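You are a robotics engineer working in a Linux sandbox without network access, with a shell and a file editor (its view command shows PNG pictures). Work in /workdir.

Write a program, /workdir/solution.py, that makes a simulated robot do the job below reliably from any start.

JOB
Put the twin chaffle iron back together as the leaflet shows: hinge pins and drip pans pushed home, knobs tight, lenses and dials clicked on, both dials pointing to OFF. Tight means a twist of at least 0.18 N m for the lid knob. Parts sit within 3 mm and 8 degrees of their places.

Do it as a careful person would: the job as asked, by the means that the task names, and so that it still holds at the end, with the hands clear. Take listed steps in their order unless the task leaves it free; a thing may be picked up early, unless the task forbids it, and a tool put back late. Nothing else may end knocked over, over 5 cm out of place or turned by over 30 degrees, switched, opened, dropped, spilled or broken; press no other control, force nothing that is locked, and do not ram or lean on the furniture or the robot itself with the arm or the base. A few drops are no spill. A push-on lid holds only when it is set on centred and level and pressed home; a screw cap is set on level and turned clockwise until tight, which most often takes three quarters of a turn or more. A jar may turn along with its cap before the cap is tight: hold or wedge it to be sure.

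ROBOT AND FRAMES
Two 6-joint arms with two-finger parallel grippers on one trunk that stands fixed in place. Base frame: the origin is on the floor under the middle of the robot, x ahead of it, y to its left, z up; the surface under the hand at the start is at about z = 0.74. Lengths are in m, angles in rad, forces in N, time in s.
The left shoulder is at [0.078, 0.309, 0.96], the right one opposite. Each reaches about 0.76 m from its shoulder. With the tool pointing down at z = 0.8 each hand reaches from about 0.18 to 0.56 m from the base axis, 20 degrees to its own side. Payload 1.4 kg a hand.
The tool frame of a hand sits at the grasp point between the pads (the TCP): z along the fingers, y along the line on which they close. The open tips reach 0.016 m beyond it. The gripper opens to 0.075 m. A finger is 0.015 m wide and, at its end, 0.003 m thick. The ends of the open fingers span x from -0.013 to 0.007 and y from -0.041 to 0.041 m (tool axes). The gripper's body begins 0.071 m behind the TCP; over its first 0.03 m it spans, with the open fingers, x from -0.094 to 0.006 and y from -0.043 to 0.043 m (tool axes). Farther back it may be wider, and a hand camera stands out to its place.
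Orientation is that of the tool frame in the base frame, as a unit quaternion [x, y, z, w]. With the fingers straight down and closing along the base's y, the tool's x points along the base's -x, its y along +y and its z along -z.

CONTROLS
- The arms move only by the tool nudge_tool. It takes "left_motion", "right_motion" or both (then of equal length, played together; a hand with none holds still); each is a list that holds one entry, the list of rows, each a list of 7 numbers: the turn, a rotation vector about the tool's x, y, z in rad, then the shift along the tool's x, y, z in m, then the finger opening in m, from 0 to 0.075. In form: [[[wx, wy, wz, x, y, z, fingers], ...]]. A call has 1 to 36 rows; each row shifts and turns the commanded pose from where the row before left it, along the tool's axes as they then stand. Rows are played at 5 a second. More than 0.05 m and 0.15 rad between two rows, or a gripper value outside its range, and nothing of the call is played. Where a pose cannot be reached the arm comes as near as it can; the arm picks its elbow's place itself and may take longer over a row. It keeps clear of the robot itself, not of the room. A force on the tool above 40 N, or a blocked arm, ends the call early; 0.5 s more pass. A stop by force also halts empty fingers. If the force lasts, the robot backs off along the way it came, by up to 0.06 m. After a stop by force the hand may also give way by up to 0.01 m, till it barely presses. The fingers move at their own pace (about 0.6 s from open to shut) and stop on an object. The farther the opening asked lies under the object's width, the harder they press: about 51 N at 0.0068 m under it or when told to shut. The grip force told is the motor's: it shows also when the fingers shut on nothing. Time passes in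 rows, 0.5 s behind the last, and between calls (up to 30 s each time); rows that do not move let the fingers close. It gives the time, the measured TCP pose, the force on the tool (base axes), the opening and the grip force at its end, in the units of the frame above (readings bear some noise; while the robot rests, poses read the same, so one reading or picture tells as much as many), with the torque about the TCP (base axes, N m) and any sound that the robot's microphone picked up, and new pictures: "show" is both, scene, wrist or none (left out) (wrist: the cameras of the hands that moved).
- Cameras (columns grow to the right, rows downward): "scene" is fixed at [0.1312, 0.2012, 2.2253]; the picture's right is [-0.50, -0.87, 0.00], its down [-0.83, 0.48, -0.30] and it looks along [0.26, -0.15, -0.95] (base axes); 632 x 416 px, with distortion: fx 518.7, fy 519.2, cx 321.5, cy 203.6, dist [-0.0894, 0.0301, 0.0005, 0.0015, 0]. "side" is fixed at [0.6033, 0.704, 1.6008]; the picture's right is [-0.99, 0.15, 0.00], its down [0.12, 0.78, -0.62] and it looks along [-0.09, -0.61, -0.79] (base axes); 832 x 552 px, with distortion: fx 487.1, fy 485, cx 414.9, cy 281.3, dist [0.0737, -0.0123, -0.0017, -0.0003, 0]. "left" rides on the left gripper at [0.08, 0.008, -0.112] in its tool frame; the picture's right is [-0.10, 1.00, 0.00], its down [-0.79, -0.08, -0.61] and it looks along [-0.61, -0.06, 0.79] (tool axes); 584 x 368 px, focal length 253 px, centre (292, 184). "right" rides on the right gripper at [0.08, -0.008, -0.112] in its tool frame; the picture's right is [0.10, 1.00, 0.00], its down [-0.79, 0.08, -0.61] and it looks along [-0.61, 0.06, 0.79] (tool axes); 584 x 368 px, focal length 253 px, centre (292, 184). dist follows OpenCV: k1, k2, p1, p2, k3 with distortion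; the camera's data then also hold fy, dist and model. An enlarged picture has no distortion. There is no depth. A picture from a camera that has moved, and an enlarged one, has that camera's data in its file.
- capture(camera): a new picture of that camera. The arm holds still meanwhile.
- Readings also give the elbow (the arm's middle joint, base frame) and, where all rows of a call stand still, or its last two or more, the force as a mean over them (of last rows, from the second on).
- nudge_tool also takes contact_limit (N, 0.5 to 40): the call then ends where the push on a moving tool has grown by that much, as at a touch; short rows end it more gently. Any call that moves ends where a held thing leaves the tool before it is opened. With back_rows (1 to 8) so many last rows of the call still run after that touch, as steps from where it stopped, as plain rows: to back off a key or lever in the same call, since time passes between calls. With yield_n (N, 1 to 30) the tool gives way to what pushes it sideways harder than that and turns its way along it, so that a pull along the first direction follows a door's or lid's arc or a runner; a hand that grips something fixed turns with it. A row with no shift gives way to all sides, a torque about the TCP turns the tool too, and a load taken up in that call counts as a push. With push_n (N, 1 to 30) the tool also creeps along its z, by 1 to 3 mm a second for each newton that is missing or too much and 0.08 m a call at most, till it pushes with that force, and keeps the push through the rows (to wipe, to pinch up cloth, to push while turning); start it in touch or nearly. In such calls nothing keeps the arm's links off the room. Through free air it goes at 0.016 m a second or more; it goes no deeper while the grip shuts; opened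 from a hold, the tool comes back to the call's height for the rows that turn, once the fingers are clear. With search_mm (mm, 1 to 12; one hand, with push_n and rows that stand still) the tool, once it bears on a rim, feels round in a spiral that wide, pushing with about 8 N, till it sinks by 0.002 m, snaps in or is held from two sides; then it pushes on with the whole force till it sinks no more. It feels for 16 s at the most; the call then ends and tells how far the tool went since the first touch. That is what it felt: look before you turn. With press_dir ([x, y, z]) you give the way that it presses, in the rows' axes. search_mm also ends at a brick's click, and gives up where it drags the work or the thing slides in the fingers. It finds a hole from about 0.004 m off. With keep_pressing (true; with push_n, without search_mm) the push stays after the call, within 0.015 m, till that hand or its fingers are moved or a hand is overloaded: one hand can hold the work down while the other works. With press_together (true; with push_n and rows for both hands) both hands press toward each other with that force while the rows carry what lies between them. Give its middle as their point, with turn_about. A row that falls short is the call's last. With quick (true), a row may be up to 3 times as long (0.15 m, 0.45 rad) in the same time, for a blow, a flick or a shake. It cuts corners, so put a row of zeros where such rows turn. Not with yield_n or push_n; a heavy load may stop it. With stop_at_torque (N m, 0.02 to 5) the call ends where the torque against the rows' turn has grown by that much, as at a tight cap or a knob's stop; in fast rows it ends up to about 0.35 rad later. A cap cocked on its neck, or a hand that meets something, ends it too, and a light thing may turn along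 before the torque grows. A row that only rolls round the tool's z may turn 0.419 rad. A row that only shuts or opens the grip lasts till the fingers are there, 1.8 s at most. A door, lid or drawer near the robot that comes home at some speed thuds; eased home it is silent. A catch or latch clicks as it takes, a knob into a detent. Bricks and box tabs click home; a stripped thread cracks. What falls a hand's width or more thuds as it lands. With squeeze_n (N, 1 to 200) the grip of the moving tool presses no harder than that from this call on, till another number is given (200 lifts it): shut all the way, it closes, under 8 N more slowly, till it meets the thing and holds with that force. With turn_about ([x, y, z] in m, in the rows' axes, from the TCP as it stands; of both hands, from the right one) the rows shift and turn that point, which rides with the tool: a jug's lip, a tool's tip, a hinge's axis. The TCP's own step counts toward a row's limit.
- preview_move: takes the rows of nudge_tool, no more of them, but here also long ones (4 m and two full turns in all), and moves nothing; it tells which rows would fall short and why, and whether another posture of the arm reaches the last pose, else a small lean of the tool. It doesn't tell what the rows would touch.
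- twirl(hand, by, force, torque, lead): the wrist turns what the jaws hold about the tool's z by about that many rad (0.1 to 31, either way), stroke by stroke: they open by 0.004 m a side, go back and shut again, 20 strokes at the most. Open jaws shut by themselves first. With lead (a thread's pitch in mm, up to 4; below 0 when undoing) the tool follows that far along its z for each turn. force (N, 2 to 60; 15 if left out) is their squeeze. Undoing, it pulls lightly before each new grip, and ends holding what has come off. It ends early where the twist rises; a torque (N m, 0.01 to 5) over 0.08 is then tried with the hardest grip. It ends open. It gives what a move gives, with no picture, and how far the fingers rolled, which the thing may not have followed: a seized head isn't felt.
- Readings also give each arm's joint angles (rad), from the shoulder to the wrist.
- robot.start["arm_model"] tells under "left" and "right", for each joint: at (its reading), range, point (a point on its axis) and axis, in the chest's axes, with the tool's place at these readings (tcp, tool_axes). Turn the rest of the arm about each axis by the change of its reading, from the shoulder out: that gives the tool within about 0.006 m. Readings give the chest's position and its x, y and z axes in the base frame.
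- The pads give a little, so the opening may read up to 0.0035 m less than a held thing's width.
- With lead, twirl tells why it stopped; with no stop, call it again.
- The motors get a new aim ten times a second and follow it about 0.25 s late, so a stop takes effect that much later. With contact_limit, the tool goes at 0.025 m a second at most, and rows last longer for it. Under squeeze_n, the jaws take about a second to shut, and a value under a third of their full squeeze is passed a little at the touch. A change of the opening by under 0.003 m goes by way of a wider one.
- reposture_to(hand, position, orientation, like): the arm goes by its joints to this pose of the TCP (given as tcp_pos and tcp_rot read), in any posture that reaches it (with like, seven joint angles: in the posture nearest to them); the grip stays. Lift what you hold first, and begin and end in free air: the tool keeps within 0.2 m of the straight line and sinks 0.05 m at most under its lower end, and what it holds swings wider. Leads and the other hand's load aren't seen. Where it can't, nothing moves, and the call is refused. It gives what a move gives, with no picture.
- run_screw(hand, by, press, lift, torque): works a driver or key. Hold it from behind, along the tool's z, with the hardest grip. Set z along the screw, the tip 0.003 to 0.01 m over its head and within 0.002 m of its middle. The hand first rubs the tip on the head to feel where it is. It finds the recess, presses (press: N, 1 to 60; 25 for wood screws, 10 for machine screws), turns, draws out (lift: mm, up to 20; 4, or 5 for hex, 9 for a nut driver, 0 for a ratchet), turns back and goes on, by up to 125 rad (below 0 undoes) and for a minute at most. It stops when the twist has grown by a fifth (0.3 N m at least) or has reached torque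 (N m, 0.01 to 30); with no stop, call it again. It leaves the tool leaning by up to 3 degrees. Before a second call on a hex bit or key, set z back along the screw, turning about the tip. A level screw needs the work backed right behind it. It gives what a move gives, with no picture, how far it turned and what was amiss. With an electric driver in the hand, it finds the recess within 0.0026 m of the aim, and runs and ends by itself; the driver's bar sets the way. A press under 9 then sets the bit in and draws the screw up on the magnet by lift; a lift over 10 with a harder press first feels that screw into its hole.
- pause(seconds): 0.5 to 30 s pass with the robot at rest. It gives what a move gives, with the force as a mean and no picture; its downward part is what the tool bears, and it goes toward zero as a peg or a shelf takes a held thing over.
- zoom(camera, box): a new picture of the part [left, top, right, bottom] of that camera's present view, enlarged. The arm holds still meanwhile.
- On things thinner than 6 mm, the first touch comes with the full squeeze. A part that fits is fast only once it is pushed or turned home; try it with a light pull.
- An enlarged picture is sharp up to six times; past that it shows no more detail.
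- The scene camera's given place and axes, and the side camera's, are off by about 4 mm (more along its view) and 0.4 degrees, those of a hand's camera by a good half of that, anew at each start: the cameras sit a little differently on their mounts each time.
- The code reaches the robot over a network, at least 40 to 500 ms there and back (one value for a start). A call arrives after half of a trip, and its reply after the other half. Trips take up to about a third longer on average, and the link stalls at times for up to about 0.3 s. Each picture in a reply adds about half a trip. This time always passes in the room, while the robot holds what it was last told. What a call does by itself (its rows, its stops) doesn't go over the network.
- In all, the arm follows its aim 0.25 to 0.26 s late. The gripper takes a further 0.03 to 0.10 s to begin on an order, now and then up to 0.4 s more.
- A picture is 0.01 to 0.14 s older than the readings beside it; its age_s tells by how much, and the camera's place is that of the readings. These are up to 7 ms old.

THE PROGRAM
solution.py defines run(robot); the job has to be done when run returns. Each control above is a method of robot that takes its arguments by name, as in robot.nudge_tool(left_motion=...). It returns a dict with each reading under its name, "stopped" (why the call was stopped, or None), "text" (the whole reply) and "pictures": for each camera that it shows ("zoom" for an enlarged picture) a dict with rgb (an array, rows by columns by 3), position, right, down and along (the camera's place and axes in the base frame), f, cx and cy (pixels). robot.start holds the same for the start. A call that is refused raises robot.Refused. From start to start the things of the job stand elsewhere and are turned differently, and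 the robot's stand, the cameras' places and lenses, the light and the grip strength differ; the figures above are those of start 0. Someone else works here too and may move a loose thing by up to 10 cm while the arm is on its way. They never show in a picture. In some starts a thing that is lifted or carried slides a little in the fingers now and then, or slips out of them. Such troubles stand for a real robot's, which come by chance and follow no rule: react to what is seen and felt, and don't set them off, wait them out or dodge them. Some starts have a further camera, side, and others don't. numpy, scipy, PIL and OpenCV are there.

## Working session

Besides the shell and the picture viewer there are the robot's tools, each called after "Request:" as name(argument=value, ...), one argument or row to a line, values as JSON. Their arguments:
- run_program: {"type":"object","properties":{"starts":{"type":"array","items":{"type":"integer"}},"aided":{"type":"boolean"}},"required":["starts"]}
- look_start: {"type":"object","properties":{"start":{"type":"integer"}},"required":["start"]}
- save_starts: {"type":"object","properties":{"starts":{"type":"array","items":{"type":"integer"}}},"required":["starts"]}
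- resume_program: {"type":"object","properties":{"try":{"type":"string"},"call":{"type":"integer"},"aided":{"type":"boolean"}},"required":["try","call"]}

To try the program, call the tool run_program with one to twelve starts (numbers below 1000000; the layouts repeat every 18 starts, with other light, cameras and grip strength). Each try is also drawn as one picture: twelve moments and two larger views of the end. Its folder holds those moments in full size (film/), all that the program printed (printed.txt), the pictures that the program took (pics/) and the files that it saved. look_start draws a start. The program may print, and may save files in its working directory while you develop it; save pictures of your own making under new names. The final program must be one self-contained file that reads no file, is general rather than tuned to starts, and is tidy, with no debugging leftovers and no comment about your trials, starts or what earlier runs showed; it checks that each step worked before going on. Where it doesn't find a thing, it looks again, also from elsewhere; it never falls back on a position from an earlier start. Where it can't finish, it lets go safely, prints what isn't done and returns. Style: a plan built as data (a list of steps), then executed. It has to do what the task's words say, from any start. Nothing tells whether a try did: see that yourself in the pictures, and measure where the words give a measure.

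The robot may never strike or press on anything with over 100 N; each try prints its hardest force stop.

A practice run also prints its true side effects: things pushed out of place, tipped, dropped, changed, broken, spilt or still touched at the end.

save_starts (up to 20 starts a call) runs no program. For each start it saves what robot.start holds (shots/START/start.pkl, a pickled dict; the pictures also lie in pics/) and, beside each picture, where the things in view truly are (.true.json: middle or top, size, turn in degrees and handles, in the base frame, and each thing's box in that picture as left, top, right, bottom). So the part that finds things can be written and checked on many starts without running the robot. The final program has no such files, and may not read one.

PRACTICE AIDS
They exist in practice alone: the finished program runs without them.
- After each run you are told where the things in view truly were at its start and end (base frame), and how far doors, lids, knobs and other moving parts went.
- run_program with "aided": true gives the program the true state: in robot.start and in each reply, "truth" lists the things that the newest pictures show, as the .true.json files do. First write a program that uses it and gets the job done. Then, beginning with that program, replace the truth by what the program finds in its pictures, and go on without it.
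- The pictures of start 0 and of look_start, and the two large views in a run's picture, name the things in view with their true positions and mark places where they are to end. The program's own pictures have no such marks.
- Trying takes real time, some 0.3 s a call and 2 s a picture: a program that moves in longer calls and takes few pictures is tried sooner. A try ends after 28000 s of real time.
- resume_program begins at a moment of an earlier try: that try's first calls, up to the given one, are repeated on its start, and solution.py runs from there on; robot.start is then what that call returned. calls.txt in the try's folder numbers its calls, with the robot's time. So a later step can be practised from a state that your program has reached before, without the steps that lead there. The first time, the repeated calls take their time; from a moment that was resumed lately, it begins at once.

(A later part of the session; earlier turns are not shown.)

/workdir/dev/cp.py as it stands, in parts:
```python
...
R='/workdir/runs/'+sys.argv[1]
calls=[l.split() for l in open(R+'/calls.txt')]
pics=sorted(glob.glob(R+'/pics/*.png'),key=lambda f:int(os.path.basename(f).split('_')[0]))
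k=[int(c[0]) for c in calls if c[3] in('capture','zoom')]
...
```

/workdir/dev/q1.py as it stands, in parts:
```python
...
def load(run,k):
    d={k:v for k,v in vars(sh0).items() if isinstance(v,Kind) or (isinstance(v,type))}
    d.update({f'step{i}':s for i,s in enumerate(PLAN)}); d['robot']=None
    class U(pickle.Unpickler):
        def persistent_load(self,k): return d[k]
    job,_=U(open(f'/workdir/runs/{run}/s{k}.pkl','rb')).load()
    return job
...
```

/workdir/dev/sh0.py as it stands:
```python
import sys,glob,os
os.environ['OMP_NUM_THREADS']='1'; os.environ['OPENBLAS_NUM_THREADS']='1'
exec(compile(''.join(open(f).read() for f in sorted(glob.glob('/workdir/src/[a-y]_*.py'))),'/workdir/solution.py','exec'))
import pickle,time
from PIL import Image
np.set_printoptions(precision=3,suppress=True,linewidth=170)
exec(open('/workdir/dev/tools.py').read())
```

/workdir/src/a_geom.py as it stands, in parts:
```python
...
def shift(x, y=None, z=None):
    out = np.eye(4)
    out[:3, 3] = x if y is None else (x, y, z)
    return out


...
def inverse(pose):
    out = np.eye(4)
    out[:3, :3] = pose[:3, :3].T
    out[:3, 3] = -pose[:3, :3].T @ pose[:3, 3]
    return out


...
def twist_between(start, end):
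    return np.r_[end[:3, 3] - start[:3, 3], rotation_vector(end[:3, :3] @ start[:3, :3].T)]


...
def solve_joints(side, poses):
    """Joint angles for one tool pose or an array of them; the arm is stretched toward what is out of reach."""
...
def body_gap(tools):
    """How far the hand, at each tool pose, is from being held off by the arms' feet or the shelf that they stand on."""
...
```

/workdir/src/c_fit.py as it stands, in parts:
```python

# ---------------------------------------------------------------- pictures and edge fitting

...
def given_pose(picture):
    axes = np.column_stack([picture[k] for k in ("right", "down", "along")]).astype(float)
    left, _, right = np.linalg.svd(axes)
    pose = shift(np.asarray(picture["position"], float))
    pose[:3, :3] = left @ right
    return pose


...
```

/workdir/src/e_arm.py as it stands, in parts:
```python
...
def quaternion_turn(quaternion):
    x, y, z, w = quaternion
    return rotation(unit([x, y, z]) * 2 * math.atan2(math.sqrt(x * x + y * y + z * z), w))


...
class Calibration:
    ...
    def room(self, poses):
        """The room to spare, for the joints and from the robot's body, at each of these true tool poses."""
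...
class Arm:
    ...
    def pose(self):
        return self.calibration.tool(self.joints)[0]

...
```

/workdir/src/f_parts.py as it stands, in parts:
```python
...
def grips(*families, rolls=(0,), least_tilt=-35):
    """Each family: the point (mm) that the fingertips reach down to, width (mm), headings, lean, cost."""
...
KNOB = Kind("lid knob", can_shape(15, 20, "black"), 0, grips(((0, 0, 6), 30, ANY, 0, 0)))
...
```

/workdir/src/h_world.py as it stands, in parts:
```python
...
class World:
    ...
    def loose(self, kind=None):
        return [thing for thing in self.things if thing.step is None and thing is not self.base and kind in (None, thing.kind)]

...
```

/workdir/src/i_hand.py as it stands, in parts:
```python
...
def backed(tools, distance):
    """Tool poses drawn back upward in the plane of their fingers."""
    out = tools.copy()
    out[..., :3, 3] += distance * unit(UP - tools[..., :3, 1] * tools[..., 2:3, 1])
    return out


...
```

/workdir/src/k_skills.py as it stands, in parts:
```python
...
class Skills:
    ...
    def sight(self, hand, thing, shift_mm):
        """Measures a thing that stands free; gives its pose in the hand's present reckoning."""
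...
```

```bash
cd /workdir/dev; cat q1.py; cat > q5.py <<'EOF'
from q1 import *
import json,glob,os
R='/workdir/runs/032_start4'
calls=[l.split() for l in open(R+'/calls.txt')]
pics=sorted(glob.glob(R+'/pics/*.png'),key=lambda f:int(os.path.basename(f).split('_')[0]))
k=[int(c[0]) for c in calls if c[3] in('capture','zoom')]; off=len(pics)-len(k)
def pic(n):
    f=pics[k.index(n)+off]; d=json.load(open(f[:-3]+'json')); d['rgb']=np.array(Image.open(f).convert('RGB')); return d
J=load('032_start4',12); W=J.world; H=J.hands[1]
S=pickle.load(open('/workdir/shots/4/start.pkl','rb')) if os.path.exists('/workdir/shots/4/start.pkl') else None
T=shift(np.array(S['right_tcp_pos'])); T[:3,:3]=quaternion_turn(S['right_tcp_rot']); M=inverse(T)@given_pose(S['pictures']['right'])
class Rb:
    def capture(s,camera): return {'pictures':{camera:pic(s.n)}}
    def zoom(s,camera,box): return {'pictures':{'zoom':pic(s.n+1)}}
H.robot=rb=Rb(); sh0.note=lambda *a:print(a[0],a[3].seen,a[3].count,twist_between(a[1].pose,a[3].pose)*1e3)
knob=min(W.loose(KNOB),key=lambda t:np.linalg.norm(t.pose[:2,3]-(0.377,-0.154))); g=KNOB.grips.poses[499]
print([c for c in calls[799:813]])
goal=backed(knob.pose@g,0.06)
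for n in (803,806):
    rb.n=n; P=given_pose(pic(n))@inverse(M); H.joints=solve_joints(-1,P); H.read=lambda r:None; H.width=0.042
    print('joints',H.joints,'err',twist_between(goal,H.pose)*1e3)
    b=H.pose; p=J.sight(H,knob,3 if n==803 else 0.8); print('innov',twist_between(b,H.pose)*1e3)
    print('knob in tool',(inverse(H.pose)@p)[:3,3]*1e3,'planned',(inverse(backed(p@g,0.06 if n==803 else 0.022))@p)[:3,3]*1e3)
    goal=backed(p@g,0.022)
print(H.lag.state*1e3, body_gap(np.array([p@g])), H.calibration.room(np.array([p@g])))
EOF
python3 q5.py
```

```text
from sh0 import *
import sh0, builtins
sh0.note=lambda *a:None
def load(run,k):
    d={k:v for k,v in vars(sh0).items() if isinstance(v,Kind) or (isinstance(v,type))}
    d.update({f'step{i}':s for i,s in enumerate(PLAN)}); d['robot']=None
    class U(pickle.Unpickler):
        def persistent_load(self,k): return d[k]
    job,_=U(open(f'/workdir/runs/{run}/s{k}.pkl','rb')).load()
    return job
if __name__=='__main__':
    J=load('031_start4',16); P=J.planner; st=PLAN[14]; print(st)
    for h in J.hands:
        g=st.kind.grips; tools=J.world.base.pose@st.seat@g.poses
        room=h.calibration.room(tools); c=P.best_seat_costs(h,st,J.world.solids())
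        i=np.argsort(c)[:8]; print(h.name,i,c[i],room[i], J.world.gaps(tools[i],hand_balls(0.036),J.world.solids())*1e3)
[['800', '1611.9', 's', 'capture'], ['801', '1612.3', 's', 'zoom'], ['802', '1618.3', 's', 'nudge_tool'], ['803', '1618.4', 's', 'capture'], ['804', '1618.8', 's', 'zoom'], ['805', '1621.2', 's', 'nudge_tool'], ['806', '1621.2', 's', 'capture'], ['807', '1621.5', 's', 'zoom'], ['808', '1623.9', 's', 'nudge_tool'], ['809', '1626.8', 's', 'nudge_tool'], ['810', '1629.8', 's', 'nudge_tool'], ['811', '1630.9', 's', 'nudge_tool'], ['812', '1631.9', 's', 'nudge_tool'], ['813', '1632.9', 's', 'nudge_tool']]
joints [ 0.147  0.35   2.194  0.38   0.796 -1.309] err [ 14.635   0.931  -0.837  -7.339 -50.79    7.58 ]Traceback (most recent call last):
  File "/workdir/dev/q5.py", line 22, in <module>
    b=H.pose; p=J.sight(H,knob,3 if n==803 else 0.8); print('innov',twist_between(b,H.pose)*1e3)
                ~~~~~~~^^^^^^^^^^^^^^^^^^^^^^^^^^^^^
  File "/workdir/solution.py", line 2101, in sight
    views, turn_deg = hand.close_views(thing.surround), shift_mm * MM / DEG / thing.kind.shape.radius
                      ~~~~~~~~~~~~~~~~^^^^^^^^^^^^^^^^
  File "/workdir/solution.py", line 1671, in close_views
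    view = self.look()
  File "/workdir/solution.py", line 1658, in look
    fit = self.world.map.locate(view, 4 * self.doubt(eye) + spread(1, 0.3), bare)
          ^^^^^^^^^^^^^^^^^^^^^
AttributeError: 'NoneType' object has no attribute 'locate'
```

```bash
cd /workdir/dev; sed -i "s#^    return job#    job.world.map=U(open(f'/workdir/runs/{run}/map.pkl','rb')).load()\n    return job#" q1.py; python3 q5.py | tail -14
```

```text
[['800', '1611.9', 's', 'capture'], ['801', '1612.3', 's', 'zoom'], ['802', '1618.3', 's', 'nudge_tool'], ['803', '1618.4', 's', 'capture'], ['804', '1618.8', 's', 'zoom'], ['805', '1621.2', 's', 'nudge_tool'], ['806', '1621.2', 's', 'capture'], ['807', '1621.5', 's', 'zoom'], ['808', '1623.9', 's', 'nudge_tool'], ['809', '1626.8', 's', 'nudge_tool'], ['810', '1629.8', 's', 'nudge_tool'], ['811', '1630.9', 's', 'nudge_tool'], ['812', '1631.9', 's', 'nudge_tool'], ['813', '1632.9', 's', 'nudge_tool']]
joints [ 0.147  0.35   2.194  0.38   0.796 -1.309] err [ 14.635   0.931  -0.837  -7.339 -50.79    7.58 ]
sight 0.7601019236840907 308 [ 0.831 -2.803 -0.209  0.095 -0.209  0.488]
innov [-0.88   1.03   0.43   2.539  2.49   1.885]
knob in tool [54.968 16.384 58.096] planned [51.674  0.    62.664]
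joints [ 0.144  0.483  2.224  0.237  0.795 -1.315] err [ 11.745   3.789  -5.302  -6.932 -32.263  10.928]
sight 0.7484934858298774 306 [-0.449  0.058 -0.262 -0.026  0.058  0.231]
innov [-0.149  0.372  0.403  0.36   0.026  0.73 ]
knob in tool [24.436 12.884 28.722] planned [24.799  0.    35.799]
[  9.087  12.324 -16.544  12.17    0.655   0.611   2.233  14.675   8.029   8.191   6.526   4.885   0.   ] [0.148] [0.747]
```

```bash
cd /workdir; cat src/g_find.py; python3 - <<'EOF'
import pickle,numpy as np,cv2,glob
F=sorted(glob.glob('runs/032_start16/f/*.pkl'))[-8:-2]
L=[cv2.resize(pickle.load(open(f,'rb'))['views'][-1][0],(500,315)) for f in F]; print(F)
cv2.imwrite('/tmp/a.png',np.vstack([np.hstack(L[:3]),np.hstack(L[3:])])[...,::-1])
EOF
```

```text
# ---------------------------------------------------------------- finding things by colour and outline

class Colours:
    """For each pixel of a view, the odds that it shows each paint, judged against the table's colour."""
    PAINTS = {"table": ((0, 0, -0.25), (0.045, 0.055, 0.4)), "black": ((-0.11, -0.19, -1.2), (0.1, 0.11, 0.38)),
              "steel": ((-0.115, -0.175, -0.25), (0.05, 0.06, 0.35)), "white": ((-0.1, -0.115, 0.27), (0.05, 0.06, 0.22)),
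              "copper": ((0.43, 0.5, -0.7), (0.17, 0.17, 0.45)), "amber": ((0.6, 1.1, -0.6), (0.2, 0.35, 0.45)),
              "teal": ((-0.95, -0.15, -0.5), (0.3, 0.12, 0.4)), "yellow": ((0.1, 1.0, -0.3), (0.11, 0.35, 0.4))}
    LOOKS_LIKE = {"black": ("steel", 0.75), "white": ("steel", 0.75), "steel": ("white", 0.9), "amber": ("copper", 0.7),
                  "copper": ("amber", 0.7)}

    def __init__(self, view, reference):
        self.view = view
        small = self.features(cv2.resize(view.rgb, tuple(view.size // 2), interpolation=cv2.INTER_AREA)) - reference
        odds = {name: np.exp(-0.5 * (((small - np.float32(mean)) / np.float32(sd)) ** 2).sum(2)) * float(0.01 / np.prod(sd)) ** 0.3
                for name, (mean, sd) in self.PAINTS.items()}
        total = sum(odds.values()) + 0.002
        odds.update({name: odds[name] + share * odds[other] for name, (other, share) in self.LOOKS_LIKE.items()})
        self.odds = {name: (value / total).astype(np.float32) for name, value in odds.items()}

    @staticmethod
    def features(rgb):
        mix = np.array([[1, -1, 0], [0, 1, -1], [1 / 3, 1 / 3, 1 / 3]], np.float32)
        return cv2.transform(np.log(rgb.astype(np.float32) + 4), mix)

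    def rule_out(self, mask):
        """Nothing more is to be found in these pixels, and a thing may lie next to them."""
        mask = cv2.resize(mask, tuple(self.view.size // 2), interpolation=cv2.INTER_NEAREST) > 0
        for name, odds in self.odds.items():
            odds[mask] = 0.7 if name == "table" else 0.0

    def at(self, colour, points):
        pixels = (self.view.project(points)[0] / 2 - 0.25).astype(np.float32)
        return cv2.remap(self.odds[colour], pixels, None, cv2.INTER_LINEAR)

    def rate(self, shape, poses):
        """How well a shape's spots and its surroundings agree with the picture, at each of the poses."""
        odds = {colour: self.at(colour, apply(poses, points)) for colour, points in shape.spots.items()}
        return (0.3 + 0.7 * odds.pop("table").mean(1)) * np.hstack(list(odds.values())).mean(1)

    def best_place(self, kind, height):
        """The upright pose at this height where the kind's spots agree best, and how well."""
        random = np.random.default_rng(0)
        colour, spots = next(iter(kind.shape.spots.items()))
        seeds = np.argwhere(cv2.blur(self.odds[colour], (3, 3)) > 0.5)[:, ::-1]
        if not len(seeds):
            return np.eye(4), 0.0
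        seeds = self.view.on_plane(seeds[random.integers(len(seeds), size=9000)] * 2 + 0.5, height + spots[0, 2])
        yaws = random.uniform(-math.pi, math.pi, len(seeds))
        draws = np.c_[seeds[:, :2] - apply(turn(2, yaws), spots[:1])[:, 0, :2], yaws]
        scatter = np.r_[[max(3 * MM, 0.08 * kind.shape.radius)] * 2, 10 * DEG]
        for keep in (240, 120, 60, 30, 15, 8, 1):
            scores = self.rate(kind.shape, flat_pose(draws[:, 0], draws[:, 1], height, draws[:, 2]))
            best, scatter = draws[np.argsort(-scores)[:keep]], 0.8 * scatter
            draws = np.vstack([best, np.resize(best, (1500, 3)) + scatter * random.normal(size=(1500, 3))])
        return flat_pose(best[0, 0], best[0, 1], height, best[0, 2]), scores.max()

    def largest(self, colour):
        """The outline, on the table, of the largest patch of this paint."""
        mask = cv2.morphologyEx((cv2.blur(self.odds[colour], (3, 3)) > 0.5).astype(np.uint8), cv2.MORPH_OPEN, np.ones((3, 3)))
        outlines = cv2.findContours(mask, cv2.RETR_EXTERNAL, cv2.CHAIN_APPROX_SIMPLE)[0]
        if not outlines:
            return np.zeros((0, 2))
        return self.view.on_plane(cv2.convexHull(max(outlines, key=cv2.contourArea))[:, 0] * 2 + 0.5, TABLE)[:, :2]


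def pointing(views, pose):
    """A dial's pose turned so that its y axis runs along the red pointer; None if no view shows that from above."""
    angles = np.arange(0, 360, 2) * DEG
    strokes = apply(pose @ turn(2, angles), mesh([0], np.linspace(5, 12, 8), [17.7]) * MM)
    redness = 0
    for view in views:
        pixels = view.project(strokes)[0]
        if view.inside(pixels).all() and unit(view.pose[:3, 3] - strokes[0, 0]) @ pose[:3, 2] > 0.64:
            red = Colours.features(cv2.remap(view.rgb, pixels.astype(np.float32), None, cv2.INTER_LINEAR))[..., 0].mean(1)
            redness = redness + red - np.median(red)
    if np.max(redness) < 0.07:
        return None
    weight = np.maximum(redness - 0.5 * redness.max(), 0) * (np.abs(wrap(angles - angles[redness.argmax()])) < 30 * DEG)
    return pose @ turn(2, np.angle(weight @ np.exp(1j * angles)))
['runs/032_start16/f/283.pkl', 'runs/032_start16/f/284.pkl', 'runs/032_start16/f/311.pkl', 'runs/032_start16/f/312.pkl', 'runs/032_start16/f/331.pkl', 'runs/032_start16/f/332.pkl']
```

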